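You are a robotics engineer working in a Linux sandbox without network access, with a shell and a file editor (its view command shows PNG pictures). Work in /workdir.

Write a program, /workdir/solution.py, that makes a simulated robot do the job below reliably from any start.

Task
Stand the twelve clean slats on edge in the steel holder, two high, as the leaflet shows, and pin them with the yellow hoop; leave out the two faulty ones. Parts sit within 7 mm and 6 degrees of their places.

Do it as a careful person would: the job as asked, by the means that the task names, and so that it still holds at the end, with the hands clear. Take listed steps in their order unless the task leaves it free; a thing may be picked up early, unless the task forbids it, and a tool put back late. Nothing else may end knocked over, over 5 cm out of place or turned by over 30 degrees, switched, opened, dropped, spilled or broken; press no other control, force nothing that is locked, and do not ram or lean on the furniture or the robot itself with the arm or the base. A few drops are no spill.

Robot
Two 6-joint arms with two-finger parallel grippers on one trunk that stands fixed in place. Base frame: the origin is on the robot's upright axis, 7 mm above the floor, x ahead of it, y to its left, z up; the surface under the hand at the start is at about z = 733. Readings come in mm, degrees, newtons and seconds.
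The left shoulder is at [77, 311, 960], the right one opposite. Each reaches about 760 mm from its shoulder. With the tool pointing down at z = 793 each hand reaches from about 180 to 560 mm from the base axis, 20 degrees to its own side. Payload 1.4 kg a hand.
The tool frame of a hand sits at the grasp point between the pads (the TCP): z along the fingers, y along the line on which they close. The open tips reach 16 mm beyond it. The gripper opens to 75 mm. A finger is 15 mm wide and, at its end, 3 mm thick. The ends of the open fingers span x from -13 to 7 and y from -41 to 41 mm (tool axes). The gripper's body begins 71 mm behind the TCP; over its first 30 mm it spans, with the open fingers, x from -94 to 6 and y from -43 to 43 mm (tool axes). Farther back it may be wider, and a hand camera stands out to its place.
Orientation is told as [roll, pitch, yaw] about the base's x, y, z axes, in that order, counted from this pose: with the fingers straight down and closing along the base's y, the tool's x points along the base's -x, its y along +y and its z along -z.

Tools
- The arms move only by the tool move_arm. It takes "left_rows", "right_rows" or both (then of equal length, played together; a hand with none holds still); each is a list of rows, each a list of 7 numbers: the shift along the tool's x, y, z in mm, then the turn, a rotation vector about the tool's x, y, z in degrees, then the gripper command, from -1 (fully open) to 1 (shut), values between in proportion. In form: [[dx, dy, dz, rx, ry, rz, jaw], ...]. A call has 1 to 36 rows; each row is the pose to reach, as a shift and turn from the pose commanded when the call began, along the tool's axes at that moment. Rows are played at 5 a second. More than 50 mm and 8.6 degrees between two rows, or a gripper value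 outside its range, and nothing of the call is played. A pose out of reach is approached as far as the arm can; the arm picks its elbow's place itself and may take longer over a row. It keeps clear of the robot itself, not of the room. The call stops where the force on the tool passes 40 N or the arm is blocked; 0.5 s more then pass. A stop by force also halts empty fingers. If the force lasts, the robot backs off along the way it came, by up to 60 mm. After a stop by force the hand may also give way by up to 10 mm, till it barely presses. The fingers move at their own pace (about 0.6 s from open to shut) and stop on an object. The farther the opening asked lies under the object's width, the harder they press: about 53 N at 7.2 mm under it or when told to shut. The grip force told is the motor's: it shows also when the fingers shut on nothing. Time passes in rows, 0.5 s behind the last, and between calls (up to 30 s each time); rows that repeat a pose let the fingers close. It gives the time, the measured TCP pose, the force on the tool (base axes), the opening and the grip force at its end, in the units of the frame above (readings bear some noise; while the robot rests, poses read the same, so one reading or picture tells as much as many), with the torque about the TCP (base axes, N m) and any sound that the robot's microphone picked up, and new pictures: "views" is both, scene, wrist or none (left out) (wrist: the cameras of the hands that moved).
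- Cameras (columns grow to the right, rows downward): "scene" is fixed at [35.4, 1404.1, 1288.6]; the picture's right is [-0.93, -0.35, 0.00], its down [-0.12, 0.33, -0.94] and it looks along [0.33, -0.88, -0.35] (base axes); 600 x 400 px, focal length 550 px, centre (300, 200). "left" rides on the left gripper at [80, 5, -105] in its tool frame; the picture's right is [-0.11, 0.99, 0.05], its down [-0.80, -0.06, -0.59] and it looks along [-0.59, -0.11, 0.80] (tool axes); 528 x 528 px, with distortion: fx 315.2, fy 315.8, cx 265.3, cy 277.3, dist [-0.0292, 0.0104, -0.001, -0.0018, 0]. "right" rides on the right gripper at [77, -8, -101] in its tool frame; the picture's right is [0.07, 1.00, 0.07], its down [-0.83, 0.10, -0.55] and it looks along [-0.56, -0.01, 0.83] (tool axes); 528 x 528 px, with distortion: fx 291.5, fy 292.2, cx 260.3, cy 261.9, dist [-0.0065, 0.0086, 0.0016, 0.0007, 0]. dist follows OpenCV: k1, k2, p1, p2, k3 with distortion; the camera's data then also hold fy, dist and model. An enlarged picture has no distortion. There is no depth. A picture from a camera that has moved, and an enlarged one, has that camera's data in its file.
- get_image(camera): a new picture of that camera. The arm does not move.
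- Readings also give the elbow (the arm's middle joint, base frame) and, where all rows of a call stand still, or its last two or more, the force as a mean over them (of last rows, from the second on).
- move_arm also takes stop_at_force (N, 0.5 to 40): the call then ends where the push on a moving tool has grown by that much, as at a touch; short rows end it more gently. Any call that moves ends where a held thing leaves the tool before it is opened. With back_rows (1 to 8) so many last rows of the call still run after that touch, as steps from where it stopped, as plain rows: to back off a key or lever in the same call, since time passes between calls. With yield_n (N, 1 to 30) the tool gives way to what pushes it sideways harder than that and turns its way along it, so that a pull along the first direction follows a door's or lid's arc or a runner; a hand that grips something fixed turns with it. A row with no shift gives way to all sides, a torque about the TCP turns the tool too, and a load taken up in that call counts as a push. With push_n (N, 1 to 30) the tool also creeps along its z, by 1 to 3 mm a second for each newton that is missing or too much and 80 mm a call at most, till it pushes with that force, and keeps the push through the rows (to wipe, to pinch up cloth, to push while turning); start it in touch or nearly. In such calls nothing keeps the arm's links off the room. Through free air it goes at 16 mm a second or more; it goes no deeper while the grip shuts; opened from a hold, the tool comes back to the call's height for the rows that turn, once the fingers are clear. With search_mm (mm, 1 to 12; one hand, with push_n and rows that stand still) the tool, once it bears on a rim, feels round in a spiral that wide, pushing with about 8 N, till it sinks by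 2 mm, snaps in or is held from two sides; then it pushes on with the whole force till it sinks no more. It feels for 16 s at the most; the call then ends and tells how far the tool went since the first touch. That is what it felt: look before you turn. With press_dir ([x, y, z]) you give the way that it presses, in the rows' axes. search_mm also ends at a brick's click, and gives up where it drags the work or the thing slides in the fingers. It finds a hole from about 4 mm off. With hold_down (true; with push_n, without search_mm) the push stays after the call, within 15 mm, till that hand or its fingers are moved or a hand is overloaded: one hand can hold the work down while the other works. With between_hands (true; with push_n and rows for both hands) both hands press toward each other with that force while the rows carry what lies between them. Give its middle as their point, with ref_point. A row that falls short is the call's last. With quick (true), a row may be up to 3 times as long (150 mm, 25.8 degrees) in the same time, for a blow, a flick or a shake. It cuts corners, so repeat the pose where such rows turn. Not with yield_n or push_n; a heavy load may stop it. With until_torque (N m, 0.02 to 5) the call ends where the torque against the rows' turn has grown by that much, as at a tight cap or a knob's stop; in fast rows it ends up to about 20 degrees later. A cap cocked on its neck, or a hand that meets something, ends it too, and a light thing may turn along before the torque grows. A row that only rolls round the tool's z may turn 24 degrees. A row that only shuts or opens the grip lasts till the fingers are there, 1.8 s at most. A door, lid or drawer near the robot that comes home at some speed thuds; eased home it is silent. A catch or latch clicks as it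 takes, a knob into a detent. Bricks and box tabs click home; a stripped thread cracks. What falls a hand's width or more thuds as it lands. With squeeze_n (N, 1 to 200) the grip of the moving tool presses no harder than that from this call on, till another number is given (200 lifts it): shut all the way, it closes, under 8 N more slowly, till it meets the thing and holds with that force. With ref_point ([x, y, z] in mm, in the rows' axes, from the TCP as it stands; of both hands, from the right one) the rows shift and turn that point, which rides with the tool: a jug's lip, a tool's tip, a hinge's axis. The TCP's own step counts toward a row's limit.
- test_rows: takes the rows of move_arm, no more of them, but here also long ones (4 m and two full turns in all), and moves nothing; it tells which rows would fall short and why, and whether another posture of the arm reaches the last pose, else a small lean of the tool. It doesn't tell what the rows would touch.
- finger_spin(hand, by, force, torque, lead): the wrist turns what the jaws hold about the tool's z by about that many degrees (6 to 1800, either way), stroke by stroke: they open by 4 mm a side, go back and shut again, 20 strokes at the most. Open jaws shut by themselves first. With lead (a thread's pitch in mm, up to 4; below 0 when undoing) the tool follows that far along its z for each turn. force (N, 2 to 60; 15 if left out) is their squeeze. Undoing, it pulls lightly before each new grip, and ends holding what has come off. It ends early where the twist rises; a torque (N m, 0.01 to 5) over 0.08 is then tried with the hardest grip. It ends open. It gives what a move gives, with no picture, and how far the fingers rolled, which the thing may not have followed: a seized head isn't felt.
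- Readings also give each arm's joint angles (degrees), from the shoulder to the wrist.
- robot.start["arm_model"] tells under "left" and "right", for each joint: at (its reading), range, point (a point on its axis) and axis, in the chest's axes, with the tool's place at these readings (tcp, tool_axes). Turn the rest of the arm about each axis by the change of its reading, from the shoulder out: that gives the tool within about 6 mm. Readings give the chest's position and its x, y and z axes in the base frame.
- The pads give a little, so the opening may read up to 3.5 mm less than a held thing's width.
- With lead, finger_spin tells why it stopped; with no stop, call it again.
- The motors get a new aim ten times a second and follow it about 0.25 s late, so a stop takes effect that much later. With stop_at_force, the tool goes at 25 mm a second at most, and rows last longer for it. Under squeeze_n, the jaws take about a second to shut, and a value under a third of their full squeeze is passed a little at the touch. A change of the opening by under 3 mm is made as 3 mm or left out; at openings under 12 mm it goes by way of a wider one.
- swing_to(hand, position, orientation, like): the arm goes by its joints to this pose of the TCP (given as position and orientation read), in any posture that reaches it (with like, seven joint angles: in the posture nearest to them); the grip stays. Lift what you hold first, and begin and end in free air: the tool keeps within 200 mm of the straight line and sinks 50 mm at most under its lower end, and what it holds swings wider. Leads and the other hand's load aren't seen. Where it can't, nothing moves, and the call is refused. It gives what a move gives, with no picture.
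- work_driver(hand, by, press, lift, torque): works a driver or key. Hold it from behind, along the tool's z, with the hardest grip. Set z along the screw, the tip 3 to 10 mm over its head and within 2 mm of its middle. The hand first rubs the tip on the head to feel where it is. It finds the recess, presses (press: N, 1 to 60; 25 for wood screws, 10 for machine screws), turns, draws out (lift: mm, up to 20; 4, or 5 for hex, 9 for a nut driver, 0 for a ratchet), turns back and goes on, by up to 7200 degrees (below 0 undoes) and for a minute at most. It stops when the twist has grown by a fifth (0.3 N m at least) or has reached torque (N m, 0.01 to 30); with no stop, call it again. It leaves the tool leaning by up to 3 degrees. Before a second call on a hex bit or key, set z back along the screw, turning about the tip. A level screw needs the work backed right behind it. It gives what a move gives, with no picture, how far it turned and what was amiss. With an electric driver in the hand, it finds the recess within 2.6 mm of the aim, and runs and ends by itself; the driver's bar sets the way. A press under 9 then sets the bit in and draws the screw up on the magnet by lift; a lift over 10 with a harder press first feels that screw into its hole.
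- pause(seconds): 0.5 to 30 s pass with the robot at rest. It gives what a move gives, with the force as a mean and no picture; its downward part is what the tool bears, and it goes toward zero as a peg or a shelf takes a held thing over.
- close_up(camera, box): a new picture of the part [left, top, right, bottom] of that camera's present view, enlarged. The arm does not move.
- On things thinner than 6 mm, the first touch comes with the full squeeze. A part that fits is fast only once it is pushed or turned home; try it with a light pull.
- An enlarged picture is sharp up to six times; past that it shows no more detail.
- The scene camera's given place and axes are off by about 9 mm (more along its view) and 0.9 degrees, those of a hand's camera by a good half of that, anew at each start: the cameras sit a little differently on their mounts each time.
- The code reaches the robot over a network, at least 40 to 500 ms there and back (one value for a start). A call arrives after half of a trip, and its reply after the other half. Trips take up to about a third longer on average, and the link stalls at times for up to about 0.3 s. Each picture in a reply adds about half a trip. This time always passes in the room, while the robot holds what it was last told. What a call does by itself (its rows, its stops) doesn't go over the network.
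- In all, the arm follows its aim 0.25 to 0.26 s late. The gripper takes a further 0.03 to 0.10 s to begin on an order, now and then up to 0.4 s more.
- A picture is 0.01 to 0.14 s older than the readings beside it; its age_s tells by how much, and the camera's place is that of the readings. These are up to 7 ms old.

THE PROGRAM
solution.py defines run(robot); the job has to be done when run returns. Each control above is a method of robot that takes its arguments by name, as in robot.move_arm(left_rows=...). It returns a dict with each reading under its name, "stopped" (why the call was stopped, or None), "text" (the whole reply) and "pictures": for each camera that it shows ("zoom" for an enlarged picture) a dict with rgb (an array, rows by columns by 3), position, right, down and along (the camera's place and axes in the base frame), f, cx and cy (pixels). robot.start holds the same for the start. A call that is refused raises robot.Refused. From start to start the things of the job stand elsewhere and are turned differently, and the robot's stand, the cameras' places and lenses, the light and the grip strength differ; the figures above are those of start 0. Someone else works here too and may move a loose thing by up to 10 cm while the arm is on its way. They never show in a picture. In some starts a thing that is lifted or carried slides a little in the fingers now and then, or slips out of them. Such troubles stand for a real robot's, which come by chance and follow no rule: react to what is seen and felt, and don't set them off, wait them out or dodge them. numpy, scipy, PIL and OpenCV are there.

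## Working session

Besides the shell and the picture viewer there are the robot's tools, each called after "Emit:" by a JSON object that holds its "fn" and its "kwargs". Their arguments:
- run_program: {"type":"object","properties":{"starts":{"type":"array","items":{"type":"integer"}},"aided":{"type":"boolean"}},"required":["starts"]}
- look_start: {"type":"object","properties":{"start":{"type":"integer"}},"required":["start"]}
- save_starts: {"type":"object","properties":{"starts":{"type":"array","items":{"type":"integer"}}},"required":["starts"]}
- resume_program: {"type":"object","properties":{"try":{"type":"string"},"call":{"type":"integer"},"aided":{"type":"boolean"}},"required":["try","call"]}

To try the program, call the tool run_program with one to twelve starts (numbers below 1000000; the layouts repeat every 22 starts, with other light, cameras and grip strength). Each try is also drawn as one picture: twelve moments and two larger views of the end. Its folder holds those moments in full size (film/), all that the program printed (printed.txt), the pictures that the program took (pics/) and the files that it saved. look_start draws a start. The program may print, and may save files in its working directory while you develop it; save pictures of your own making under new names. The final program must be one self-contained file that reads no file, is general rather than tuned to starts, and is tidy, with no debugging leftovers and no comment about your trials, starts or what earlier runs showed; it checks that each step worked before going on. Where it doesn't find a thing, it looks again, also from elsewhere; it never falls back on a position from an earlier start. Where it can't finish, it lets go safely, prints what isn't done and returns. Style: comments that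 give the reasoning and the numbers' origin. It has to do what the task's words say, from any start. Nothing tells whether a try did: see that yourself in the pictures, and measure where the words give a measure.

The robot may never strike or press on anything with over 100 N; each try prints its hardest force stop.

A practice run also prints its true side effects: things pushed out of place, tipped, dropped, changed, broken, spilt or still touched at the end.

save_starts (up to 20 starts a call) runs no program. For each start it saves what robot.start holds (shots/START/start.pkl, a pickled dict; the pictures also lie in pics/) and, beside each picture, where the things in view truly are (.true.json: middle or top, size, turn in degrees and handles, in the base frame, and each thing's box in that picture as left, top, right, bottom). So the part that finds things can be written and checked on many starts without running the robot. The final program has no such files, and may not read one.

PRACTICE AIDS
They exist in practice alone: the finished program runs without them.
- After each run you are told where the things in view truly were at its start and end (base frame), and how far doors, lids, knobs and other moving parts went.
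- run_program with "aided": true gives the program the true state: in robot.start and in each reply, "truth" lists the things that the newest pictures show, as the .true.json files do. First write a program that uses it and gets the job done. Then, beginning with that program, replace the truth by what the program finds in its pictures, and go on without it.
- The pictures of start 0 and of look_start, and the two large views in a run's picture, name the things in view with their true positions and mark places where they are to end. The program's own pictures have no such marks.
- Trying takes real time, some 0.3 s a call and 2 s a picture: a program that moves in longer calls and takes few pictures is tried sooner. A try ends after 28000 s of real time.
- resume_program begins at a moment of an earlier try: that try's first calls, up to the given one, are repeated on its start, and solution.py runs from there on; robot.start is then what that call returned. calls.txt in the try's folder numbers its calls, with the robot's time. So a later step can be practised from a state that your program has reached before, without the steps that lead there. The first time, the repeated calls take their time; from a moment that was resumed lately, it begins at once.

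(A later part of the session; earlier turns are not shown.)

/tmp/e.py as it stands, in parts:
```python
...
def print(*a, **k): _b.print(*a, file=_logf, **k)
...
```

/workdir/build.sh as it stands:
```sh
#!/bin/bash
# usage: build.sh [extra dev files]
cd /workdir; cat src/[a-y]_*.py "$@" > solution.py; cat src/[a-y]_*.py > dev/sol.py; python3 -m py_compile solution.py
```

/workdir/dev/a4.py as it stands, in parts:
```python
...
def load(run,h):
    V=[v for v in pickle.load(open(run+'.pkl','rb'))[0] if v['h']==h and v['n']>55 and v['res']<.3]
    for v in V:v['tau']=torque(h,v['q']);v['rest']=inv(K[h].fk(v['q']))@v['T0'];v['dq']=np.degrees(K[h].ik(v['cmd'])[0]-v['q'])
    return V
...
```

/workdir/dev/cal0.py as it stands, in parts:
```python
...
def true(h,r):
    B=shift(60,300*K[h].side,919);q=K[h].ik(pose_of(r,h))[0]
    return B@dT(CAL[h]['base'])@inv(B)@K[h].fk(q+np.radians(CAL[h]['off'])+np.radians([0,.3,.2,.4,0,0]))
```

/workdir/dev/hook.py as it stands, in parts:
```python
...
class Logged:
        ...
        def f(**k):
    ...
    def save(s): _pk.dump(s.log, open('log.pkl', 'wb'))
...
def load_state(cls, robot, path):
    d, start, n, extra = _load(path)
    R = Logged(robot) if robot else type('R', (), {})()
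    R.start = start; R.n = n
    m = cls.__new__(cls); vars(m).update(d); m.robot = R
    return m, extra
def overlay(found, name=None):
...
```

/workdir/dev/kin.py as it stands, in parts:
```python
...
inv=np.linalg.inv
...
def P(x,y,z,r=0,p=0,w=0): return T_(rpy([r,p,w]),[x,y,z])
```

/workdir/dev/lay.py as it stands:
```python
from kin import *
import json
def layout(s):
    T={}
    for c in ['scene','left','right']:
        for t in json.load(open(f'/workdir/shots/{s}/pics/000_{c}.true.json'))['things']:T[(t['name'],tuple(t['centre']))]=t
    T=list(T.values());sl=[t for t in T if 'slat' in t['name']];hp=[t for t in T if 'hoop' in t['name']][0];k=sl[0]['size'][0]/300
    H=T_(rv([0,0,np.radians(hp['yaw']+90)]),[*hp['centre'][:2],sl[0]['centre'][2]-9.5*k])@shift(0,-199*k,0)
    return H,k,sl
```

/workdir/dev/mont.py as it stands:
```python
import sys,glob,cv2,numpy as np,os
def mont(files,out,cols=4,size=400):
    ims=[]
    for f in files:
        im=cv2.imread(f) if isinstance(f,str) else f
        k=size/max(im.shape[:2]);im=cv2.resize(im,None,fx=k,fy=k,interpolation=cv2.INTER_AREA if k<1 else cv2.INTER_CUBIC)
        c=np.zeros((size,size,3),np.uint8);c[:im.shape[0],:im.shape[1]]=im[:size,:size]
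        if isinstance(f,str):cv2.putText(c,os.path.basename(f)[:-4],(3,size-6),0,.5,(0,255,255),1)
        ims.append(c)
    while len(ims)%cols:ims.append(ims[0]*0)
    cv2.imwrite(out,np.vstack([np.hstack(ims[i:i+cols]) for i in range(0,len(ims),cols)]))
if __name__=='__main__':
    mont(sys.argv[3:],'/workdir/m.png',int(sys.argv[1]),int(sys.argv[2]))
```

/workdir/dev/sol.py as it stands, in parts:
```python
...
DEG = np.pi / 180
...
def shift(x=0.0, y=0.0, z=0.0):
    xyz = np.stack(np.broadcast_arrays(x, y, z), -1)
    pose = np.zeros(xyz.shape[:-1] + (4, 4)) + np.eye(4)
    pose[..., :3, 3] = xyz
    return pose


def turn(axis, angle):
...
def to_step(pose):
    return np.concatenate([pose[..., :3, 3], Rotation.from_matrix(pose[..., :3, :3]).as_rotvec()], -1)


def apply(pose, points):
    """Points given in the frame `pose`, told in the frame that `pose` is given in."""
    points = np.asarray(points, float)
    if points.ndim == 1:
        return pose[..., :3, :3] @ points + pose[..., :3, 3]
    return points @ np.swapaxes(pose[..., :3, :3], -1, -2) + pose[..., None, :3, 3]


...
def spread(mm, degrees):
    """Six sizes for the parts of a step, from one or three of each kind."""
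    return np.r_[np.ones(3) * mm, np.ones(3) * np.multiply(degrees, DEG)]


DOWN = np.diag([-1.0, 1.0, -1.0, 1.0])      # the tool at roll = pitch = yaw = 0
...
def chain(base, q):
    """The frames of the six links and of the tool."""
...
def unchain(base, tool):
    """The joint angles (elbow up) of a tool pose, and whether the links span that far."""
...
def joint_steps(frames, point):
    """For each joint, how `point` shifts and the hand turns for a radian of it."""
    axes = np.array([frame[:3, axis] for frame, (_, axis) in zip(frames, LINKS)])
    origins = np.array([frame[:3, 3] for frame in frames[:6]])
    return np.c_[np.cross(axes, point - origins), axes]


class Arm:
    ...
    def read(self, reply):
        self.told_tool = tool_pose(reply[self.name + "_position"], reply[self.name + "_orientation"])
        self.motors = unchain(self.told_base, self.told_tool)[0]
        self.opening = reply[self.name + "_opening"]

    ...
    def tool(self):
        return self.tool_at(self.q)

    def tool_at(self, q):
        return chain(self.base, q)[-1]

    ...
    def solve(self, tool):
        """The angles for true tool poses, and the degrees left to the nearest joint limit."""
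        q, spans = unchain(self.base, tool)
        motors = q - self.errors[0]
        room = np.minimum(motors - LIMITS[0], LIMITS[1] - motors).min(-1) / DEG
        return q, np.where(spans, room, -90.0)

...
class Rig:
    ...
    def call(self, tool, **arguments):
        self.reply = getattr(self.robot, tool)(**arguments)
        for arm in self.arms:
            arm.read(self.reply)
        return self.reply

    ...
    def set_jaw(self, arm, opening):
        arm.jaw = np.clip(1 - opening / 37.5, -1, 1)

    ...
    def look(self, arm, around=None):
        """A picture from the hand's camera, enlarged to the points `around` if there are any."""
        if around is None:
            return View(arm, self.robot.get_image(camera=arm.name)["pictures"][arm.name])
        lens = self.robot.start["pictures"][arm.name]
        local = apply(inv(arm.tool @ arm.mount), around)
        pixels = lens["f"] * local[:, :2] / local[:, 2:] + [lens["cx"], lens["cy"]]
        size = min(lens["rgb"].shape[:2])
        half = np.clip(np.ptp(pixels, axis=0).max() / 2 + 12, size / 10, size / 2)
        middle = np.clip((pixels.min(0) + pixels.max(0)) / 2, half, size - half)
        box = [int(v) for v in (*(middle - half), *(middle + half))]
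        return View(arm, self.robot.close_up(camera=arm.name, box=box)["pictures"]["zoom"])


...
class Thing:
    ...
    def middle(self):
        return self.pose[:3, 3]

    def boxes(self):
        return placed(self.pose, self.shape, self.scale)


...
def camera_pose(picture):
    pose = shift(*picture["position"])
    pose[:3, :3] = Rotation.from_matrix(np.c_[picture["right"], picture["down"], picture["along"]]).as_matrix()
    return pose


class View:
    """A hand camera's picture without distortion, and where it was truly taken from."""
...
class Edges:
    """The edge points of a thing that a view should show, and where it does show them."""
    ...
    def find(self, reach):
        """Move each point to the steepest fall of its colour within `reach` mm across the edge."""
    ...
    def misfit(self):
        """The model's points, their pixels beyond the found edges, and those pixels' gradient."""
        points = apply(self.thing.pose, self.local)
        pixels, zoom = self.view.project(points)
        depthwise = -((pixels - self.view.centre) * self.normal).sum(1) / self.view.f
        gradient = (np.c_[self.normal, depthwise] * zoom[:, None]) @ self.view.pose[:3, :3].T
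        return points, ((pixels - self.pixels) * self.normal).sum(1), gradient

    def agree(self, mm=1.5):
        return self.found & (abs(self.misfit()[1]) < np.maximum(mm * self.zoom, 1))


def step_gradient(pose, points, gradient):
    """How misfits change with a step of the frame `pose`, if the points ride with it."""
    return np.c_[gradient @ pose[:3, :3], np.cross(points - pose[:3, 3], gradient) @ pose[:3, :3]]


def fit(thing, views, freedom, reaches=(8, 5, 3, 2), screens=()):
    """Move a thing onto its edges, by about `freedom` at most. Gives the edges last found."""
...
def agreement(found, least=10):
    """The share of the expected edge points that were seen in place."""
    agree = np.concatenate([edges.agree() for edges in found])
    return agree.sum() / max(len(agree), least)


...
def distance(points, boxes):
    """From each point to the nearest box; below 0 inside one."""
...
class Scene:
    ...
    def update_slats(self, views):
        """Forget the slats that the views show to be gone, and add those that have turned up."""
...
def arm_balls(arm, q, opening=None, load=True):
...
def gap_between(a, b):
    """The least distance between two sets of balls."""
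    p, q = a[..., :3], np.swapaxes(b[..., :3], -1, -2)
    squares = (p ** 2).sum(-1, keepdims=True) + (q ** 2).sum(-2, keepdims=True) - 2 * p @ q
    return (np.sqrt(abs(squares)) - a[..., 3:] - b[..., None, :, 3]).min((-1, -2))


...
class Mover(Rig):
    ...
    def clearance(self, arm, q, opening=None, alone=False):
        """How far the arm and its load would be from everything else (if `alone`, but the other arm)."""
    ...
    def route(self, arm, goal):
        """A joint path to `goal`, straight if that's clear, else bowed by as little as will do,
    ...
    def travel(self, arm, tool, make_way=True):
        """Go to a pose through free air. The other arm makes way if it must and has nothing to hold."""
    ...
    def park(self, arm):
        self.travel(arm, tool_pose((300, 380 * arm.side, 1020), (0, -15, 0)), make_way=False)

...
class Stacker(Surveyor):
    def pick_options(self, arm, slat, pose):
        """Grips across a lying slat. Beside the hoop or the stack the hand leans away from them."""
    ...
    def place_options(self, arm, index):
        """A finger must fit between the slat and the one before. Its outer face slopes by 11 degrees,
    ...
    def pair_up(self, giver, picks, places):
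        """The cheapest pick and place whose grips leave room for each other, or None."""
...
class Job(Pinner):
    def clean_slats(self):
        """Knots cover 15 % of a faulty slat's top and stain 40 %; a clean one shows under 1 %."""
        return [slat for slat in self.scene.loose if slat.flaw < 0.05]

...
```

```bash
cd /workdir/runs; for s in 2 3 8 9; do echo == $s; grep -v '^\[state' 016_start$s/log.txt | grep -B4 -m1 Traceback | cut -c1-330; done; for s in 5 6 12 13; do echo == $s; grep -E 'seen|push|miss \[|^ +>' 016_start$s/log.txt | cut -c1-100; grep -B1 -m1 'miss \[' 016_start$s/log.txt | head -1; done
```

```text
== 2
  83   158   held left True [ 1.4  0.1  0.3 -0.1  0.1 -0. ] [(57, 71)] open 19.2
  91   168   seen 0 [-1.1 -0.7 -0.   0.1 -0.1 -0.2] 1.0
  91   168 pick right [ 459.5 -173.5  741.4] along 31.0 spare 29.9
   > 92 right hand out of reach, approached as far as the arm can: row 9 (row 9: the arm would meet the other arm; short by 6.0 mm and 2.0 degrees)
Traceback (most recent call last):
== 3
 161   287   held left True [-1.3  0.  -0.6  0.   0.   0. ] [(35, 38)] open 45.1
 165   293  place 3 right along -20.0 out 0.0 spare 52.3
 169   304   held right True [-0.2 -0.2 -0.3  0.  -0.1  0. ] [(56, 71)] open 18.9
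   > 175 right hand out of reach, approached as far as the arm can: row 3 (row 3: the arm would meet the other arm; short by 8.0 mm and 0.0 degrees)
Traceback (most recent call last):
== 8
 307   565  place 8 left along -10.0 out 0.0 spare 50.9
 310   573   held left True [-3.3  0.1  2.2 -0.   0.6 -0. ] [(56, 72)] open 19.2
   > 317 right hand out of reach, approached as far as the arm can: row 7 (row 7: the arm would meet the other arm; short by 16.0 mm and 2.0 degrees)
REFUSED 318 swing_to it found no way there; nothing moved
Traceback (most recent call last):
== 9
 164   324   held left True [ 2.9  0.  -1.7  0.   0.  -0. ] [(37, 37)] open 41.8
 168   332  place 3 right along -19.0 out 0.0 spare 47.4
 172   343   held right True [-3.7  0.   1.3  0.   0.3 -0. ] [(57, 72)] open 17.3
   > 173 right hand out of reach, approached as far as the arm can: row 4 (row 4: the arm would meet the other arm; short by 7.0 mm and 0.0 degrees)
Traceback (most recent call last):
== 5
  92   178   seen 0 [-2.6  1.8  0.1  0.1 -0.1 -0.4] 0.76
 117   219   seen 1 [-2.6  1.9  0.1  0.1 -0.1 -0.5] 0.69
 143   261   seen 2 [-2.   0.7 -0.1  0.   0.1 -0.3] 0.72
 169   322   seen 3 [-3.  -0.1  0.   0.  -0.1 -0.2] 1.0
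 196   378   seen 4 [-3.   0.9  0.3  0.  -0.1 -0.3] 0.69
 225   434   seen 5 [-2.8 -0.5 -0.1  0.1  0.  -0.2] 0.9
 253   477   seen 6 [-2.4  0.7  0.1  0.  -0.1 -0.3] 0.69
 282   523   seen 7 [-2.   1.3  0.2 -0.  -0.1 -0.4] 0.41
 327   606   seen 8 [-2.6  0.1  0.1 -0.   0.  -0.3] 0.52
 354   665   seen 9 [-2.5 -0.8 -0.  -0.1  0.  -0.1] 0.67
 382   726   seen 10 [-2.7 -0.3  0.1  0.   0.  -0.2] 0.42
 428   821   seen 11 [-2.8 -3.5  0.1 -0.   0.  -0. ] 0.68
 428   821   push 11 (0, -9.5, -16.0) 1 2.5
 435   837   seen 11 [-3.5 -0.9  0.3 -0.1 -0.  -0.1] 0.59
miss [ 11.5 -24.9   8.5  -3.8  -1.9  -0. ]
miss [ 11.3 -33.3   1.6  -5.2  -1.7  -0. ]
miss [ 12.1 -39.5 -10.3  -6.2  -2.   -0.3]
   > 464 heard: thud
 455   876   held left False [ 0.  0. -0.  0. -0. -0.] [(0, 108), (1, 104)] open 18.3
== 6
  92   201   seen 0 [-3.   1.6 -0.2  0.2  0.   0.3] 0.98
 122   254   seen 1 [-3.   1.9 -0.   0.1 -0.   0.1] 0.69
 148   303   seen 2 [-2.9  1.1 -0.3  0.   0.   0.3] 0.89
 176   371   seen 3 [-2.2 -1.  -0.3  0.1  0.1  0.2] 0.99
 206   444   seen 4 [-2.2  0.7 -0.2  0.   0.   0.1] 1.0
 232   504   seen 5 [-2.2  1.1 -0.2  0.   0.   0.1] 1.0
 259   557   seen 6 [-2.5 -0.2 -0.2  0.   0.1  0.5] 0.69
 285   607   seen 7 [-2.9  0.2 -0.  -0.  -0.  -0. ] 0.53
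 361   778   seen 8 [-3.  -0.  -0.1 -0.   0.   0.4] 0.66
 387   839   seen 9 [-2.   0.7 -0.3 -0.   0.1  0.2] 0.74
 413   902   seen 10 [-1.8  1.  -0.3  0.   0.1  0.3] 0.58
 462  1020   seen 11 [-2.   1.  -0.2 -0.   0.   0.1] 0.74
miss [-0.3  1.3 -0.1  0.1 -0.1  0. ]
miss [ -0.7   1.2 -13.    0.2   0.2  -0.2]
miss [ -0.5   0.9 -24.5   0.1   0.2   0. ]
 482  1065   held left True [ 2.1 -0.6 -0.1  1.1 -2.7 -0. ] [(96, 108), (107, 108)] open 17.6
== 12
  91   161   seen 0 [-2.1 -0.1 -0.   0.1 -0.  -0.3] 0.99
 117   200   seen 1 [-3.2 -0.2 -0.2  0.1 -0.  -0.2] 0.72
 142   238   seen 2 [-2.  -0.1 -0.2  0.1  0.1 -0.2] 0.72
 168   290   seen 3 [-2.8 -0.  -0.1  0.  -0.  -0.3] 0.86
 196   344   seen 4 [-2.  -0.8 -0.1  0.1  0.  -0.3] 0.72
 222   395   seen 5 [-2.7 -0.9 -0.1  0.   0.  -0. ] 0.78
 249   437   seen 6 [-2.1 -0.4 -0.2 -0.   0.1  0. ] 0.72
 277   479   seen 7 [-2.1  0.1 -0.3  0.1  0.1 -0.1] 0.47
 321   553   seen 8 [-1.6  0.2 -0.  -0.   0.  -0.1] 0.62
 348   606   seen 9 [-2.4 -0.3 -0.1  0.   0.  -0.2] 0.49
 374   657   seen 10 [-2.4 -1.  -0.1  0.   0.1  0.1] 0.5
 401   711   seen 11 [-2.9 -0.3 -0.1 -0.   0.   0.1] 0.72
miss [ 12.  -21.7  10.8  -3.7  -1.8   0.3]
miss [ 12.8 -28.1   9.5  -5.   -2.1   0.3]
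miss [ 14.1 -36.8  -1.4  -6.4  -2.4   0. ]
   > 430 heard: thud
 421   747   held left False [-0.  0. -0.  0. -0.  0.] [(4, 108), (7, 108)] open 17.6
== 13
  93   166   seen 0 [-1.4  2.   0.2  0.  -0.1  0.3] 0.93
 120   207   seen 1 [-3.3 -1.4 -0.5  0.1 -0.   0.5] 0.93
 120   207   push 1 (0, -9.5, -16.0) 1 2.5
 128   225   seen 1 [-4.7  1.2 -0.5  0.2 -0.1  0.6] 0.75
 128   225   push 1 (-150.0, 0, -5) 0 3
 134   236   seen 1 [-4.4  1.1 -0.5  0.3 -0.1  0.5] 0.83
 134   236   push 1 (-150.0, 0, -5) 0 4
 163   284   seen 2 [-3.3 -1.  -0.2  0.1  0.   0.3] 0.97
 163   284   push 2 (0, -9.5, -16.0) 1 2.5
 170   302   seen 2 [-3.2  0.  -0.3  0.1 -0.   0.7] 0.69
 196   356   seen 3 [-3.5 -0.6 -0.4  0.  -0.1  0.7] 0.96
 196   356   push 3 (0, -9.5, -16.0) 1 2.5
 203   371   seen 3 [-3.3  0.  -0.7  0.1 -0.1  0.6] 0.97
 229   426   seen 4 [-4.4 -0.5 -0.5  0.1 -0.1  0. ] 0.75
 229   426   push 4 (-150.0, 0, -5) 0 2
 235   434   seen 4 [-2.3  0.2 -0.5  0.1 -0.1  0.6] 0.88
 261   487   seen 5 [-2.7 -0.1 -0.2  0.  -0.   0.7] 1.0
 287   528   seen 6 [-3.7 -1.   0.1  0.   0.   0.1] 0.62
 314   569   seen 7 [-2.7 -0.1 -0.2  0.1 -0.   0.4] 0.72
 349   633   seen 8 [-3.  -0.7 -0.2 -0.   0.   0.3] 0.72
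 377   689   seen 9 [-4.  -3.3 -0.5  0.1  0.1  0.5] 0.79
 377   689   push 9 (0, -9.5, -16.0) 1 2.5
 383   703   seen 9 [-3.3  0.1 -0.5 -0.   0.1  0.9] 0.59
 410   756   seen 10 [-3.1  0.4 -0.2  0.   0.1  0.8] 0.46
 456   853   seen 11 [-3.3  0.4  0.1  0.  -0.1  0.8] 0.84
miss [ 11.5 -19.5  14.4  -3.1  -2.5  -0.1]
miss [ 12.6 -24.2  14.4  -4.4  -2.8   0.2]
miss [ 14.5 -34.3  -1.4  -5.9  -3.2   0. ]
   > 485 heard: thud
 476   891   held left False [ 0. -0. -0. -0. -0.  0.] [(13, 108), (12, 108)] open 17.5
```

```bash
cd /workdir/runs; python3 ../dev/mont.py 4 400 016_start5/ov0455h_*.jpg 016_start12/ov0421h_*.jpg 016_start13/ov0476h_*.jpg 016_start6/ov0482h_*.jpg; tail -3 016_start3/calls.txt | cut -c1-300; ls 016_start3/film | tail -4
```

```text
174 309.5 s move_arm
175 310.6 s move_arm
176 311.4 s swing_to
08_191s.png
09_230s.png
10_270s.png
11_311s.png
```

View /workdir/m.png

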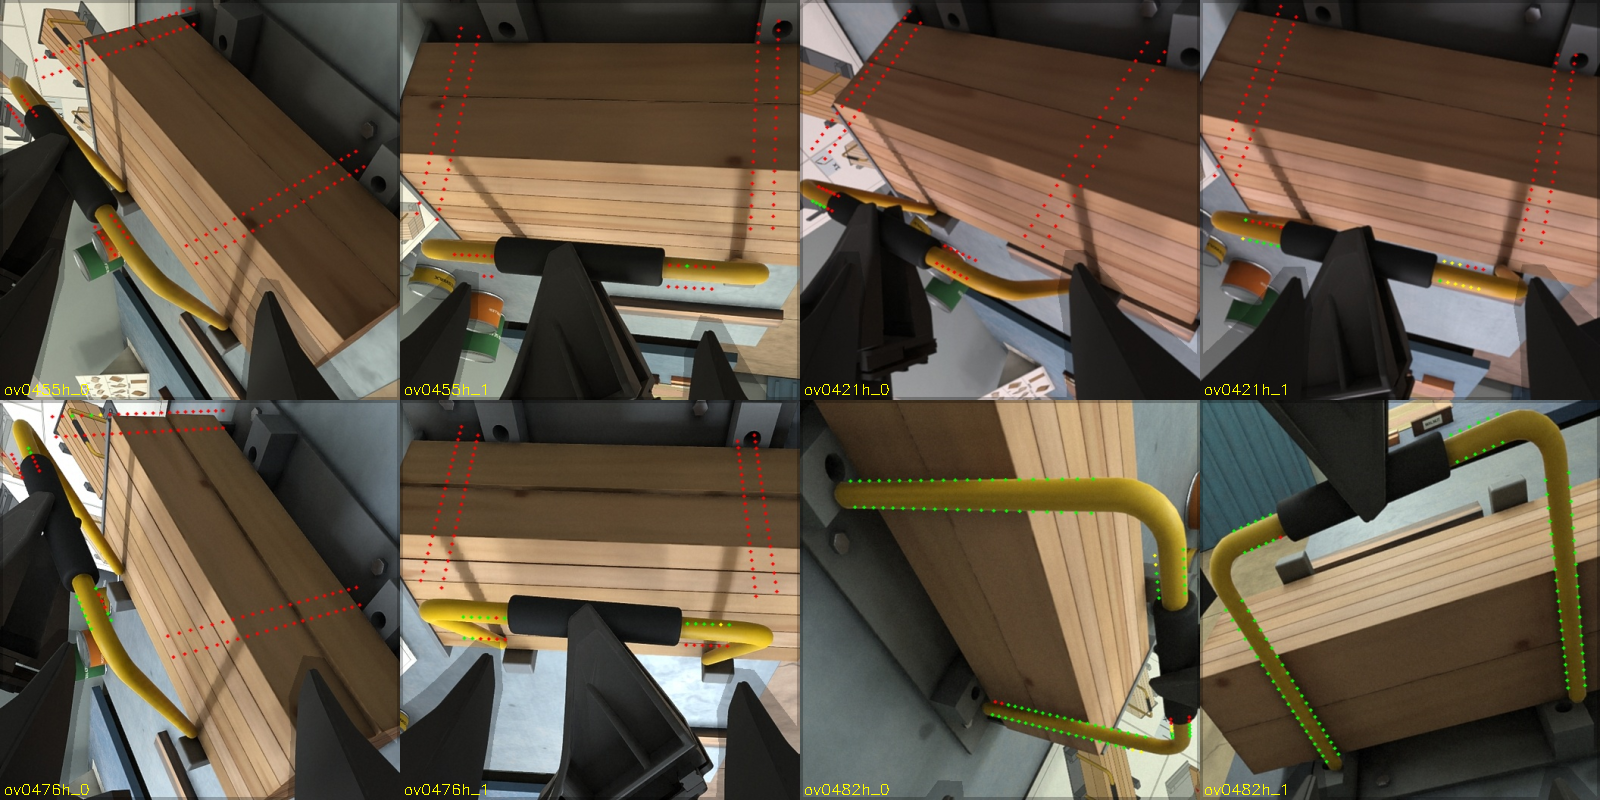

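```bash
cd /workdir/runs; f=""; for s in 4 7 10 11; do f="$f $(ls 016_start$s/pics/*.png | tail -1)"; grep -v '^\[state' 016_start$s/log.txt | grep -B4 -m1 Traceback | cut -c1-200; done;  for s in 4 7 10 11; do f="$f $(ls 016_start$s/film/*.png | tail -1)"; done; python3 ../dev/mont.py 4 400 $f
```

```text
           update gone [] new [(array([457. , 480.9]), 0.44)] missing 0
 505  1010 rake left [756.7 353.3 751.3] -> [658.4 384.3 751.3] 10
           update gone [] new [(array([645.5, 384. ]), 0.0)] missing 0
 512  1030 pick left [645.5 384.  751.3] along -41.0 spare 67.6
Traceback (most recent call last):
Traceback (most recent call last):
Traceback (most recent call last):
Traceback (most recent call last):
```

View /workdir/m.png

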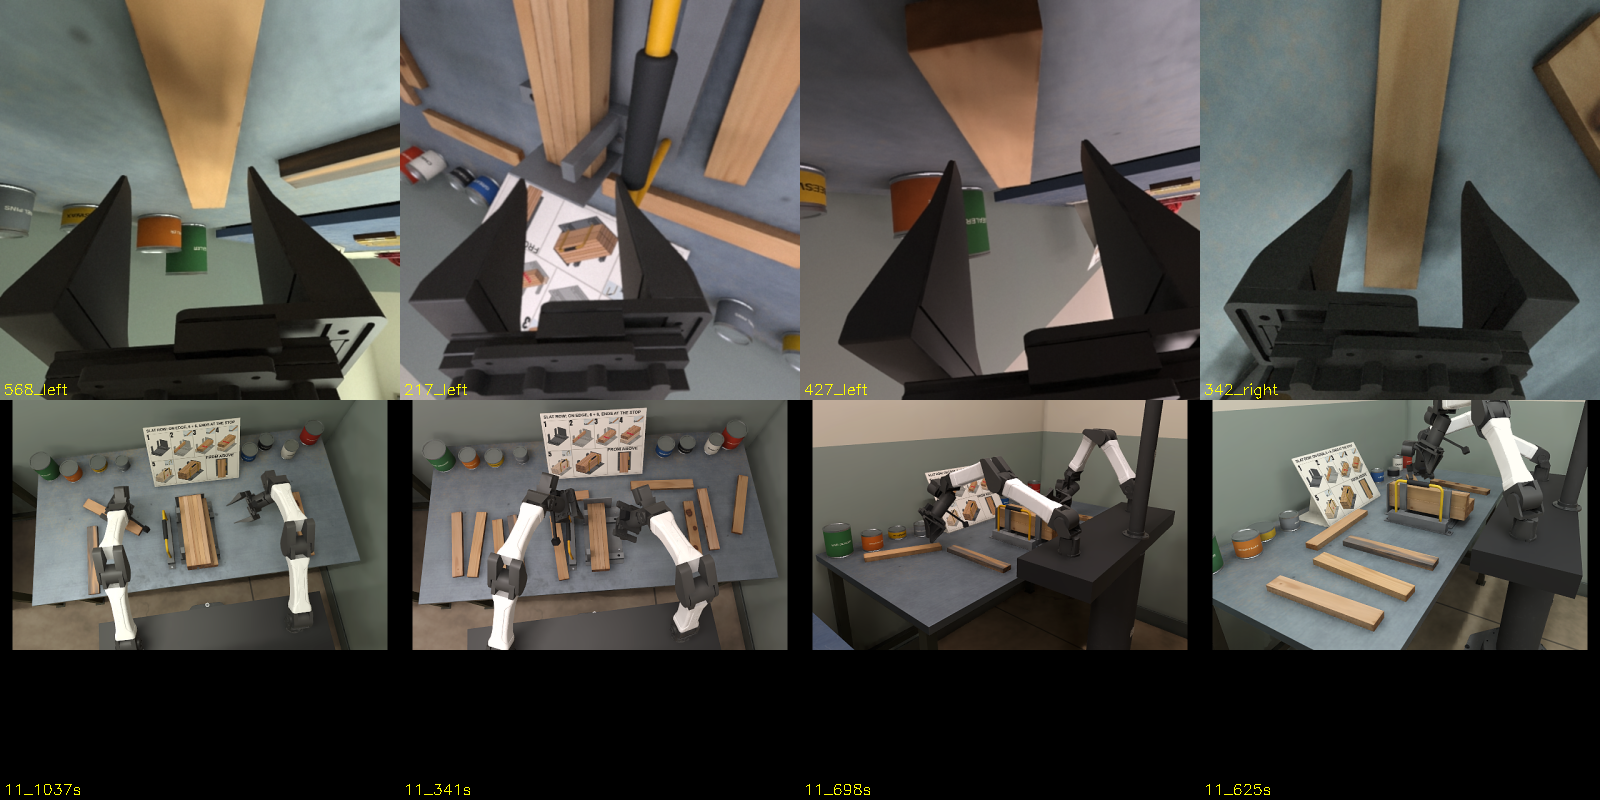

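```bash
cd /workdir; cat runs/016_start4/pics/568_left.json | head -c 700; echo; cat > dev/off.py <<'EOF'
import sys,json,glob,re;sys.path.insert(0,'/workdir/dev')
exec(open('/workdir/dev/sol.py').read()+open('/workdir/dev/hook.py').read())
from mont import mont
def state(run,n=None):
    d=f'/workdir/runs/{run}';ns=sorted(int(re.findall(r'state_(\d+)',f)[0]) for f in glob.glob(d+'/state_*'))
    return load_state(Job,None,f'{d}/state_{max(x for x in ns if n is None or x<=n)}.pkl')[0]
def pics(run): return sorted(glob.glob(f'/workdir/runs/{run}/pics/*.png'),key=lambda f:int(re.findall(r'pics/(\d+)',f)[0]))
def fview(m,f,opening=75,arm=None):
    j=json.load(open(f[:-4]+'.json'));j['rgb']=cv2.imread(f)[...,::-1]
    arm=arm or (m.left if 'left' in f else m.right);arm.opening=opening
    if 'zoom' not in f: arm.told_tool=camera_pose(j)@inv(arm.told_mount);arm.motors=unchain(arm.told_base,arm.told_tool)[0];arm.lag=arm.lag*0
    return View(arm,j)
def truth(f): return json.load(open(f[:-4]+'.true.json'))['things']
EOF
ls runs/016_start4/pics | tail -5; grep -n 'def fview' dev/*.py | head -2
```

```text
{"position": [525.8, 228.6, 848.8], "right": [-0.8018, 0.5904, 0.0918], "down": [0.2531, 0.1964, 0.9473], "along": [0.5413, 0.7828, -0.3069], "f": 322.3, "cx": 269.5, "cy": 258.8, "fy": 322.7, "dist": [0.0303, -0.0047, -0.0021, 0.0007, 0], "model": "radial", "age_s": 0.039}
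558_left.png
566_left.json
566_left.png
568_left.json
568_left.png
dev/off.py:8:def fview(m,f,opening=75,arm=None):
```

```bash
cd /workdir/dev; export OMP_NUM_THREADS=1 OPENBLAS_NUM_THREADS=1; cat > /tmp/t.py <<'EOF'
import sys;sys.path.insert(0,'/workdir/dev')
from off import *
ims=[]
for s,xy in[(4,None),(10,(687,460)),(11,None)]:
    r=f'016_start{s}';m=state(r);sc=m.scene;P=pics(r)
    if xy is None:
        sc.update_slats([fview(m,P[-2])]);sl=min([x for x in sc.loose if x.flaw<.05],key=lambda x:norm(x.middle-fview(m,P[-1]).eye));v0=fview(m,P[-2]);ims+=overlay([Edges(v0,sl).find(3)])
    else: sl=min(sc.loose,key=lambda x:norm(x.middle[:2]-xy))
    v=fview(m,P[-1],65);p=sl.pose;ims+=overlay([Edges(v,sl).find(4)])
    for fr in(spread((.1,10,5),(.1,.1,3)),spread((.1,10,.1),(.1,.1,3))):
      sl.pose=p;f=fit(sl,[v],fr);print(s,sl.middle,to_step(inv(p)@sl.pose)/spread(1,1),agreement(f),v.arm.q/DEG)
    print(v.arm.errors[0]/DEG,v.arm.errors[1:]/spread(1,1))
mont(ims,'/workdir/m.png',5,320)
m=state('016_start7');sc=m.scene;a=m.left;sl=min(sc.loose,key=lambda x:norm(x.middle[:2]-[455,99]))
way=m.pair_up(a,m.pick_options(a,sl,sl.pose),m.place_options(m.right,4))[0]
m.set_jaw(a,45*sc.scale+16.8);path,sp=m.route(a,a.solve(way.tool@shift(z=-50))[0]);print(sp)
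print(np.c_[apply(inv(sc.hoop.pose),a.tool_at(path)[:,:3,3]),m.clearance(a,path,60)])
EOF
python3 /tmp/t.py
```

```text
4 [756.7 353.3 750.4] [ 0.   0.  -0.9 -0.  -0.  -0.1] 0.0967741935483871 [ -2.3  60.  -32.1  40.   27.7 -51.1]
4 [756.7 353.3 751.3] [ 0. -0. -0. -0. -0. -0.] 0.06451612903225806 [ -2.3  60.  -32.1  40.   27.7 -51.1]
[ 0.1  0.4 -0.  -5.3 -1.6  1.6] [[-8.3  0.8  2.8  0.1 -0.7  0. ]
 [ 2.6 -0.9  4.5 -0.  -0.1 -0.2]]
10 [687.  460.5 743.8] [ 0.  -0.   2.1 -0.  -0.   0.1] 0.11904761904761904 [ -0.5  67.3 -42.3  44.7  34.9 -57.2]
10 [697.4 455.3 741.7] [  0.  -11.6   0.   -0.    0.   -0.5] 0.7272727272727273 [ -0.5  67.3 -42.3  44.7  34.9 -57.2]
[ 0.1  0.5 -0.5  4.5  0.4  0.9] [[ 7.5 -0.5 -2.4  0.3 -0.9  0. ]
 [-4.8 -2.2 10.  -0.3 -0.5 -0.2]]
11 [ 638.5 -274.   757.7] [-0.   4.4  1.4 -0.  -0.  -0.2] 1.0 [  17.3   63.4  -37.4   58.6  -18.3 -108. ]
11 [ 638.4 -274.   756.4] [ 0.   4.3  0.  -0.   0.  -0.2] 1.0 [  17.3   63.4  -37.4   58.6  -18.3 -108. ]
[ 0.   0.8 -0.2  4.8 -1.   0.6] [[ 4.9 -2.6 -1.5 -0.4 -1.3  0. ]
 [-2.1  2.3 -1.8  0.   0.8  0.6]]
1.0
[[ -31.2  -96.3  139.3   34.2]
 [ -21.2 -101.3  182.3   42.3]
 [ -18.  -106.4  222.2   60.4]
 [ -20.  -111.6  257.6   83.9]
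 [ -25.6 -116.9  287.4   95.4]
 [ -33.2 -122.2  311.1   93.7]
 [ -41.4 -127.3  328.    95.6]
 [ -48.8 -132.1  338.1   96.8]
 [ -54.2 -136.2  341.    95.4]
 [ -56.6 -139.2  336.6   91.7]
 [ -54.9 -140.8  324.7   87.2]
 [ -48.6 -140.1  305.    80.4]
 [ -37.6 -136.   276.9   75.1]
 [ -22.6 -127.1  239.8   76. ]
 [  -5.1 -111.3  193.1   48.8]
 [  12.1  -86.   136.5   57.5]
 [  24.4  -48.9   70.7   37.8]
 [  25.7    2.2   -1.7   16.5]
 [   9.    67.5  -75.1   16.7]]
```

View /workdir/m.png

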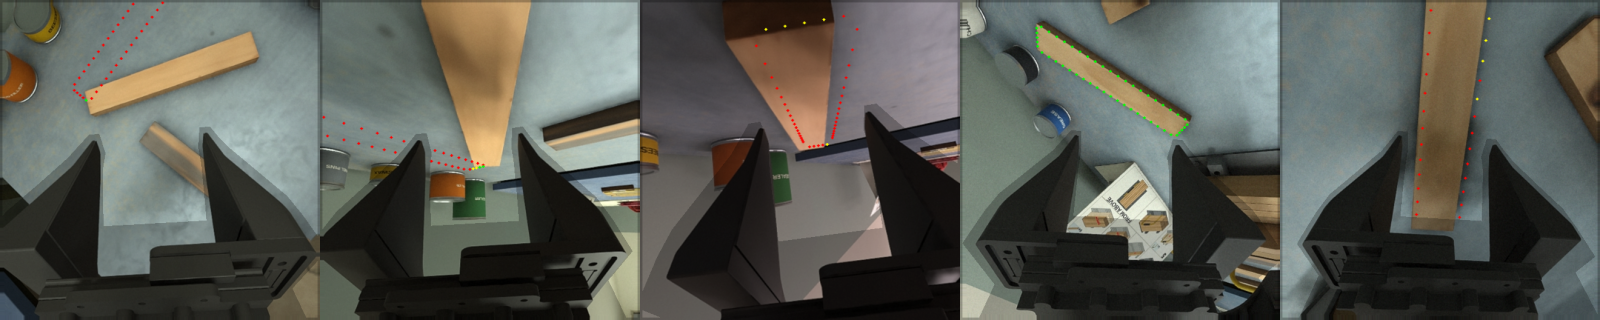

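```bash
cd /workdir/dev; export OMP_NUM_THREADS=1 OPENBLAS_NUM_THREADS=1; cat > /tmp/t.py <<'EOF'
import sys;sys.path.insert(0,'/workdir/dev')
from off import *
from lay import layout
for s in (10,11):
    r=f'016_start{s}';m=state(r,70);sc=m.scene;P=pics(r);H,k,T=layout(s);print(k,sc.scale,to_step(inv(H)@sc.holder.pose)/spread(1,1))
    for x in sc.loose:
        t=min(T,key=lambda t:norm(t['centre']-x.middle));print(x.middle,x.middle-t['centre'],round((np.arctan2(x.pose[1,0],x.pose[0,0])/DEG-t['yaw']+90)%180-90,1))
    for f in P[30:]:
        if 'scene' in f or 'zoom' in f:continue
        v=fview(m,f,65);tip=apply(v.arm.tool,(0,0,50));x=min(sc.loose,key=lambda x:distance(tip,x.boxes()))
        if distance(tip,x.boxes())>12:continue
        p=x.pose;f_=fit(x,[v],spread((.1,10,5),(.1,.1,3)),(14,8,5,3,2));print(f[-14:],p[:3,3],(to_step(inv(p)@x.pose)/spread(1,1))[[1,2,5]],round(agreement(f_),2),v.arm.q/DEG,apply(inv(p),tip));x.pose=p
EOF
python3 /tmp/t.py
```

```text
0.9933333333333333 0.9943340443315897 [-10.3   5.7   1.7  -0.   -0.    0.2]
[687.  460.5 741.7] [-10.    2.5   1.7] 0.4
[452.7 251.5 741.7] [-10.3   1.5   1.7] 0.2
[405.7 149.  741.7] [-10.3   1.    1.7] 0.6
[ 430.4 -174.1  741.7] [-9.6 -0.1  1.7] 0.2
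[398.7 394.2 741.7] [-11.3   2.2   1.7] 0.4
[452.6 604.7 741.7] [-11.4   2.7   1.7] -0.1
[423.6 482.3 741.7] [-11.4   2.3   1.7] -0.1
[ 364.6 -493.   741.7] [-9.4 -1.   1.7] 0.1
[ 635.4 -233.5  741.7] [-9.6 -0.5  1.7] 0.4
[ 364.3 -258.3  741.7] [-9.7 -0.3  1.7] -0.1
[ 358.2 -331.8  741.7] [-9.8 -0.8  1.7] 0.1
[ 410.1 -421.5  741.7] [-9.9 -1.5  1.7] -0.2
[ 416.4 -615.2  741.7] [-9.6 -2.2  1.7] -0.3
[423.6 316.9 741.7] [-10.4   1.9   1.7] 0.6
/087_right.png [ 430.4 -174.1  741.7] [ 0.4 -0.8  0.1] 1.0 [ 15.3  50.7 -15.5  55.    0.4  15.1] [22.  -3.1 12.3]
/116_right.png [ 364.3 -258.3  741.7] [0.2 0.4 0.2] 1.0 [ 5.9 35.8 12.6 43.   0.1  9. ] [19.6  1.6  7.9]
/145_right.png [ 358.2 -331.8  741.7] [0.4 0.6 0.2] 0.86 [-5.5 34.3 14.7 41.8 -0.1 -1.7] [21.8  1.1  9.2]
s/173_left.png [452.7 251.5 741.7] [ 1.2 -1.1  0.1] 1.0 [ -6.   51.1 -16.8  56.6  -0.1  -4.4] [28.6  2.4 10.2]
s/202_left.png [405.7 149.  741.7] [-0.6 -0.4  0. ] 1.0 [-15.1  42.7  -2.3  46.9 -10.  -16.4] [33.2 -0.6 15.3]
s/239_left.png [398.7 394.2 741.7] [ 2.5 -0.1  0.3] 1.0 [14.  41.7 -0.3 48.6 -0.3  8.7] [35.  -1.2 11.9]
/274_right.png [ 364.6 -493.   741.7] [-1.3  0.3 -0.1] 1.0 [-26.7  45.9  -4.7  50.5  -0.3 -26.6] [25.9  1.6  5.4]
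/301_right.png [ 416.4 -615.2  741.7] [-1.3 -1.2 -0.1] 1.0 [-39.   58.4 -32.   56.    5.9 -40.3] [20.8 -1.8 16.3]
s/363_left.png [423.6 482.3 741.7] [ 1.4 -2.5  0.1] 1.0 [ 24.1  52.8 -20.5  58.5   0.4  18.1] [27.6  2.1 12.8]
s/399_left.png [452.6 604.7 741.7] [2.5 0.1 0.1] 1.0 [ 39.1  57.  -29.3  60.3  -4.2  57.1] [-30.9   0.4  13.1]
s/427_left.png [687.  460.5 741.7] [-11.7   2.5  -0.5] 0.88 [ -0.5  67.3 -42.3  44.7  34.9 -57.2] [-78.6  -2.4  14.9]
1.0666666666666667 1.064523818741911 [-15.   12.    1.4  -0.    0.   -0.8]
[426.4 465.4 756.4] [-6.6 -3.6  1.4] -0.5
[427.3 307.3 756.4] [-8.7 -3.7  1.4] -1.0
[409.7 229.2 756.4] [-9.3 -3.8  1.4] -1.1
[430.  534.4 756.4] [-5.  -3.6  1.4] -1.1
[408.4 -97.9 756.4] [-13.6  -3.9   1.4] -0.4
[ 421.2 -184.9  756.4] [-13.8  -4.9   1.4] -0.9
[ 419.6 -267.4  756.4] [-15.4  -4.4   1.4] -0.8
[452.5 668.1 756.4] [-3.5 -2.9  1.4] -0.3
[664.7 321.6 756.4] [-7.3 -6.4  1.4] -0.5
[ 537.9 -453.3  756.4] [-17.1  -6.3   1.4] -0.1
[ 416.2 -351.3  756.4] [-15.8  -5.3   1.4] -0.3
[ 729.3 -240.5  756.4] [-14.7  -8.5   1.4] -0.5
[ 527.7 -575.3  756.4] [-18.3  -6.3   1.4] -0.1
[421.6 391.7 756.4] [-7.4 -3.3  1.4] -0.8
/088_right.png [408.4 -97.9 756.4] [-0.  -1.1 -0.1] 1.0 [ 25.5  55.5 -27.2  66.5   3.1  25.5] [24.4  1.8 10.6]
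/116_right.png [ 421.2 -184.9  756.4] [ 0.4 -1.4  0.1] 1.0 [ 13.7  50.7 -18.   63.2   2.9  20.3] [21.4  1.9 11.1]
/154_right.png [ 419.6 -267.4  756.4] [-1.6 -1.1 -0.3] 1.0 [  3.1  47.2 -11.7  60.3   1.5   9.7] [23.4 -0.  12.1]
s/192_left.png [409.7 229.2 756.4] [-0.4 -1.5 -0.1] 1.0 [ -7.3  56.1 -27.1  66.4  -1.6 -13.2] [56.3 -0.9 10.3]
s/221_left.png [427.3 307.3 756.4] [ 1.4 -0.4  0.2] 1.0 [  1.3  51.4 -18.5  63.   -0.4  -1.8] [21.9 -0.3 11.2]
s/251_left.png [426.4 465.4 756.4] [ 1.4 -0.3  0.3] 1.0 [24.1 36.1  6.5 44.2 -1.8 26.4] [-32.2  -0.4  11.4]
/280_right.png [ 537.9 -453.3  756.4] [-2.6 -0.4 -0.2] 1.0 [-18.5  49.3 -17.7  49.3   2.4 -10.9] [-30.    0.   14.2]
/308_right.png [ 527.7 -575.3  756.4] [-2.7  0.7 -0.1] 1.0 [-32.4  54.3 -26.3  48.8   5.1 -20.5] [-30.5  -1.9  13.2]
```

```bash
cd /workdir; cat > dev/r4.py <<'EOF'
def run(robot):
    m,_=load_state(Job,robot,'/workdir/runs/016_start10/state_378.pkl');sc=m.scene;k=sc.scale;R=m.robot;R.keep=True
    a=m.left;x=m.clean_slats()[0];p=x.pose
    way=m.pair_up(a,m.pick_options(a,x,p),m.place_options(m.right,11))[0]
    m.set_jaw(a,60);T=way.tool@shift(z=-50);m.travel(a,T)
    def ms(tag):
        v=m.look(a);f=fit(x,[v],spread((.1,10,5),(.1,.1,3)),(14,8,5,3,2));print(tag,(to_step(inv(p)@x.pose)/spread(1,1))[[1,2,5]],round(agreement(f),2),a.q/DEG,to_step(inv(a.told_mount)@v.told_mount)/spread(1,1));x.pose=p
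    ms('a');ms('b');m.call('pause',seconds=1);ms('c');print(m.reply['left_joint angles'])
    for d in (shift(z=40)@T,shift(z=40)@T@turn(Z,.4),shift(z=40)@T@turn(Z,-.4),shift(z=40)@T@turn(X,.2),shift(z=40)@T@turn(Y,-.3),shift(z=40)@T@shift(z=-60)):
        try:m.travel(a,d);ms('d')
        except Trouble as e:print(e)
    R.save();R.keep=False
    rng=np.random.default_rng(0);data=[];m.park(m.left);m.park(m.right)
    def rnd(arm,n,y):
        T=shift(rng.uniform(300,560,n),rng.uniform(*y,n),rng.uniform(800,1100,n))@turn(Z,rng.uniform(-2,2,n))@turn(Y,rng.uniform(-.9,.6,n))@turn(X,rng.uniform(-.9,.9,n))@DOWN
        q,room=arm.solve(T);return q[room>5]
    for it in range(14):
        st,mv=m.arms if it%2 else m.arms[::-1]
        try:
          m.park(mv);q=rnd(st,300,(-100,100));q=q[m.clearance(st,q,75)>50][0];m.travel(st,st.tool_at(q))
        except Trouble as e:print(e);continue
        SB=arm_balls(st,st.q);G=rnd(mv,3000,(-200,200));g=gap_between(arm_balls(mv,G),SB);G=G[(g<-15)&(g>-35)][:30]
        for goal in G:
            path=mv.q+np.linspace(0,1,200)[:,None]*(goal-mv.q);g=gap_between(arm_balls(mv,path),SB);i0=np.argmax(g<80);i1=np.argmax(g<-15)
            qs=path[i0]+np.linspace(0,1,35)[:,None]*(path[i1]-path[i0])-mv.errors[0]
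            rows=[[*s.tolist(),-1.] for s in to_step(inv(mv.command)@chain(mv.told_base,qs)[-1])/spread(1,1)]
            try:r=robot.test_rows(**{mv.name+'_rows':rows});data.append((st.name,st.motors,unchain(st.told_base,st.command)[0],qs,r['text']))
            except robot.Refused as e:print(str(e)[:80])
    _pk.dump(data,open('coll.pkl','wb'));print(len(data),data[0][-1][:600])
EOF
./build.sh dev/hook.py dev/r4.py
```

```text
(no output)
```

Emit:
{"fn": "resume_program", "kwargs": {"try": "016_start10", "call": 378, "aided": true}}

```text
start 10: the program ran to its end; ended at 870 s after 467 calls; force stops 0; side effects: none; picture: runs/017_start10/film.png
truly, at the start (base frame, mm): clean slat middle [416.0, 148.0, 740.0], turned 1.0 degrees; clean slat middle [463.0, 250.0, 740.0], turned -2.0 degrees; clean slat middle [410.0, 392.0, 740.0], turned 5.0 degrees; clean slat middle [435.0, 480.0, 740.0], turned 6.0 degrees; clean slat middle [464.0, 602.0, 740.0], turned 162.0 degrees; clean slat middle [440.0, -174.0, 740.0], turned 0.0 degrees; clean slat middle [374.0, -258.0, 740.0], turned -3.0 degrees; clean slat middle [368.0, -331.0, 740.0], turned -4.0 degrees; clean slat middle [374.0, -492.0, 740.0], turned 0.0 degrees; clean slat middle [426.0, -613.0, 740.0], turned -178.0 degrees; clean slat middle [697.0, 458.0, 740.0], turned 63.0 degrees; clean slat middle [645.0, -233.0, 740.0], turned -87.0 degrees; yellow keeper hoop middle [429.0, 90.0, 816.0], turned -92.0 degrees; blue-grey slat middle [434.0, 315.0, 740.0], turned -2.0 degrees; knot-ridden slat middle [420.0, -420.0, 740.0], turned 3.0 degrees
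truly, at the end (base frame, mm): clean slat middle [423.0, -65.0, 783.0], turned -2.0 degrees; clean slat middle [422.0, -84.0, 783.0], turned -2.0 degrees; clean slat middle [423.0, -46.0, 828.0], turned -2.0 degrees; clean slat middle [423.0, -65.0, 828.0], turned 178.0 degrees; clean slat middle [426.0, 10.0, 783.0], turned -2.0 degrees; clean slat middle [425.0, -8.0, 783.0], turned -2.0 degrees; clean slat middle [426.0, 11.0, 828.0], turned -2.0 degrees; clean slat middle [425.0, -8.0, 828.0], turned 178.0 degrees; clean slat middle [697.0, 458.0, 740.0], turned 63.0 degrees; clean slat middle [424.0, -27.0, 828.0], turned -2.0 degrees; yellow keeper hoop middle [429.0, 90.0, 816.0], turned -92.0 degrees; knot-ridden slat middle [420.0, -420.0, 740.0], turned 3.0 degrees
a [-13.4   2.8  -0.8] 0.89 [ -0.5  67.1 -42.3  44.9  34.5 -57.2] [-0.   0.1  0.2  0.  -0.   0.1]
b [-13.3   2.6  -0.8] 0.86 [ -0.5  67.1 -42.3  44.9  34.5 -57.2] [-0.  -0.1  0.1  0.1 -0.   0.1]
c [-13.3   2.6  -0.8] 0.86 [ -0.5  67.2 -42.5  45.1  34.6 -57.3] [ 0.  -0.1  0.1  0.  -0.1  0. ]
[0.4, 66.1, 0.0, 47.9, 40.1, 124.4, 58.2]
d [-0.1  5.2  0.1] 0.09 [ -0.6  66.8 -47.7  52.7  35.  -57.5] [-1.1  3.1  0.5 -0.1 -0.1 -0.3]
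d [-0.3  8.4 -0.1] 0.08 [ -1.3  77.9 -65.7  64.8  35.4 -36.2] [-0.3 -0.5 -0.   0.1 -0.1  0.1]
d [-9.1  2.2 -0.3] 0.97 [  0.1  60.6 -36.   46.3  34.9 -79.4] [-0.4 -0.1 -0.   0.  -0.   0. ]
d [-1.4  0.8 -0.1] 1.0 [  1.4  53.8 -22.1  27.6  27.7 -50.5] [ 0.2 -0.2  0.1 -0.  -0.1  0. ]
d [-4.4  0.2 -0.3] 1.0 [ -4.8  57.9 -25.6  28.2  50.7 -53.3] [-0.5 -0.3  0.4  0.   0.1 -0. ]
d [-15.1   4.5  -0.8] 1.0 [ -4.1  60.2 -48.3  61.2  36.3 -61.7] [ 0.2  0.2  0.2  0.  -0.1  0. ]
420 left hand would fall short: row 33, 34, 35 (row 33: the arm would meet the other arm; short by 6.0 mm and 1.0 degrees; no clear posture reaches the last pose from here; it does with the tool turned by [-11.0, 5.0, -8.0] degrees about the base axes)
```

```bash
cd /workdir/dev; export OMP_NUM_THREADS=1 OPENBLAS_NUM_THREADS=1; cat > /tmp/t.py <<'EOF'
import sys;sys.path.insert(0,'/workdir/dev')
from off import *
m=state('016_start10');sc=m.scene;x=m.clean_slats()[0];p=x.pose;ims=[]
L=_pk.load(open('/workdir/runs/017_start10/log.pkl','rb'));a=m.left
for n,k,r in L[1:]:
    if n!='get_image':a.read(r);last=r;continue
    v=View(a,r['pictures']['left']);ims+=overlay([Edges(v,y).find(3) for y in sc.loose])
    f=fit(x,[v],spread((20,20,10),(3,3,3)),(25,20,14,8,5,3,2))[0];d=to_step(inv(p)@x.pose)/spread(1,1);ok=f.agree();x.pose=p
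    P,mis,g=f.misfit();J=-step_gradient(np.eye(4),P,g)@joint_steps(v.frames,0).T;J=J[ok];mis=mis[ok]
    print(a.q/DEG,d,ok.sum(),[(round(-(J[:,j]@mis)/(J[:,j]@J[:,j])/DEG,1),round(np.std(mis-J[:,j]*(J[:,j]@mis)/(J[:,j]@J[:,j])),1)) for j in range(6)].__repr__().replace('np.float64',''))
mont(ims[2:],'/workdir/m.png',4,400)
EOF
python3 /tmp/t.py
```

```text
Traceback (most recent call last):
  File "/tmp/t.py", line 4, in <module>
    L=_pk.load(open('/workdir/runs/017_start10/log.pkl','rb'));a=m.left
      ^^^
NameError: name '_pk' is not defined
```

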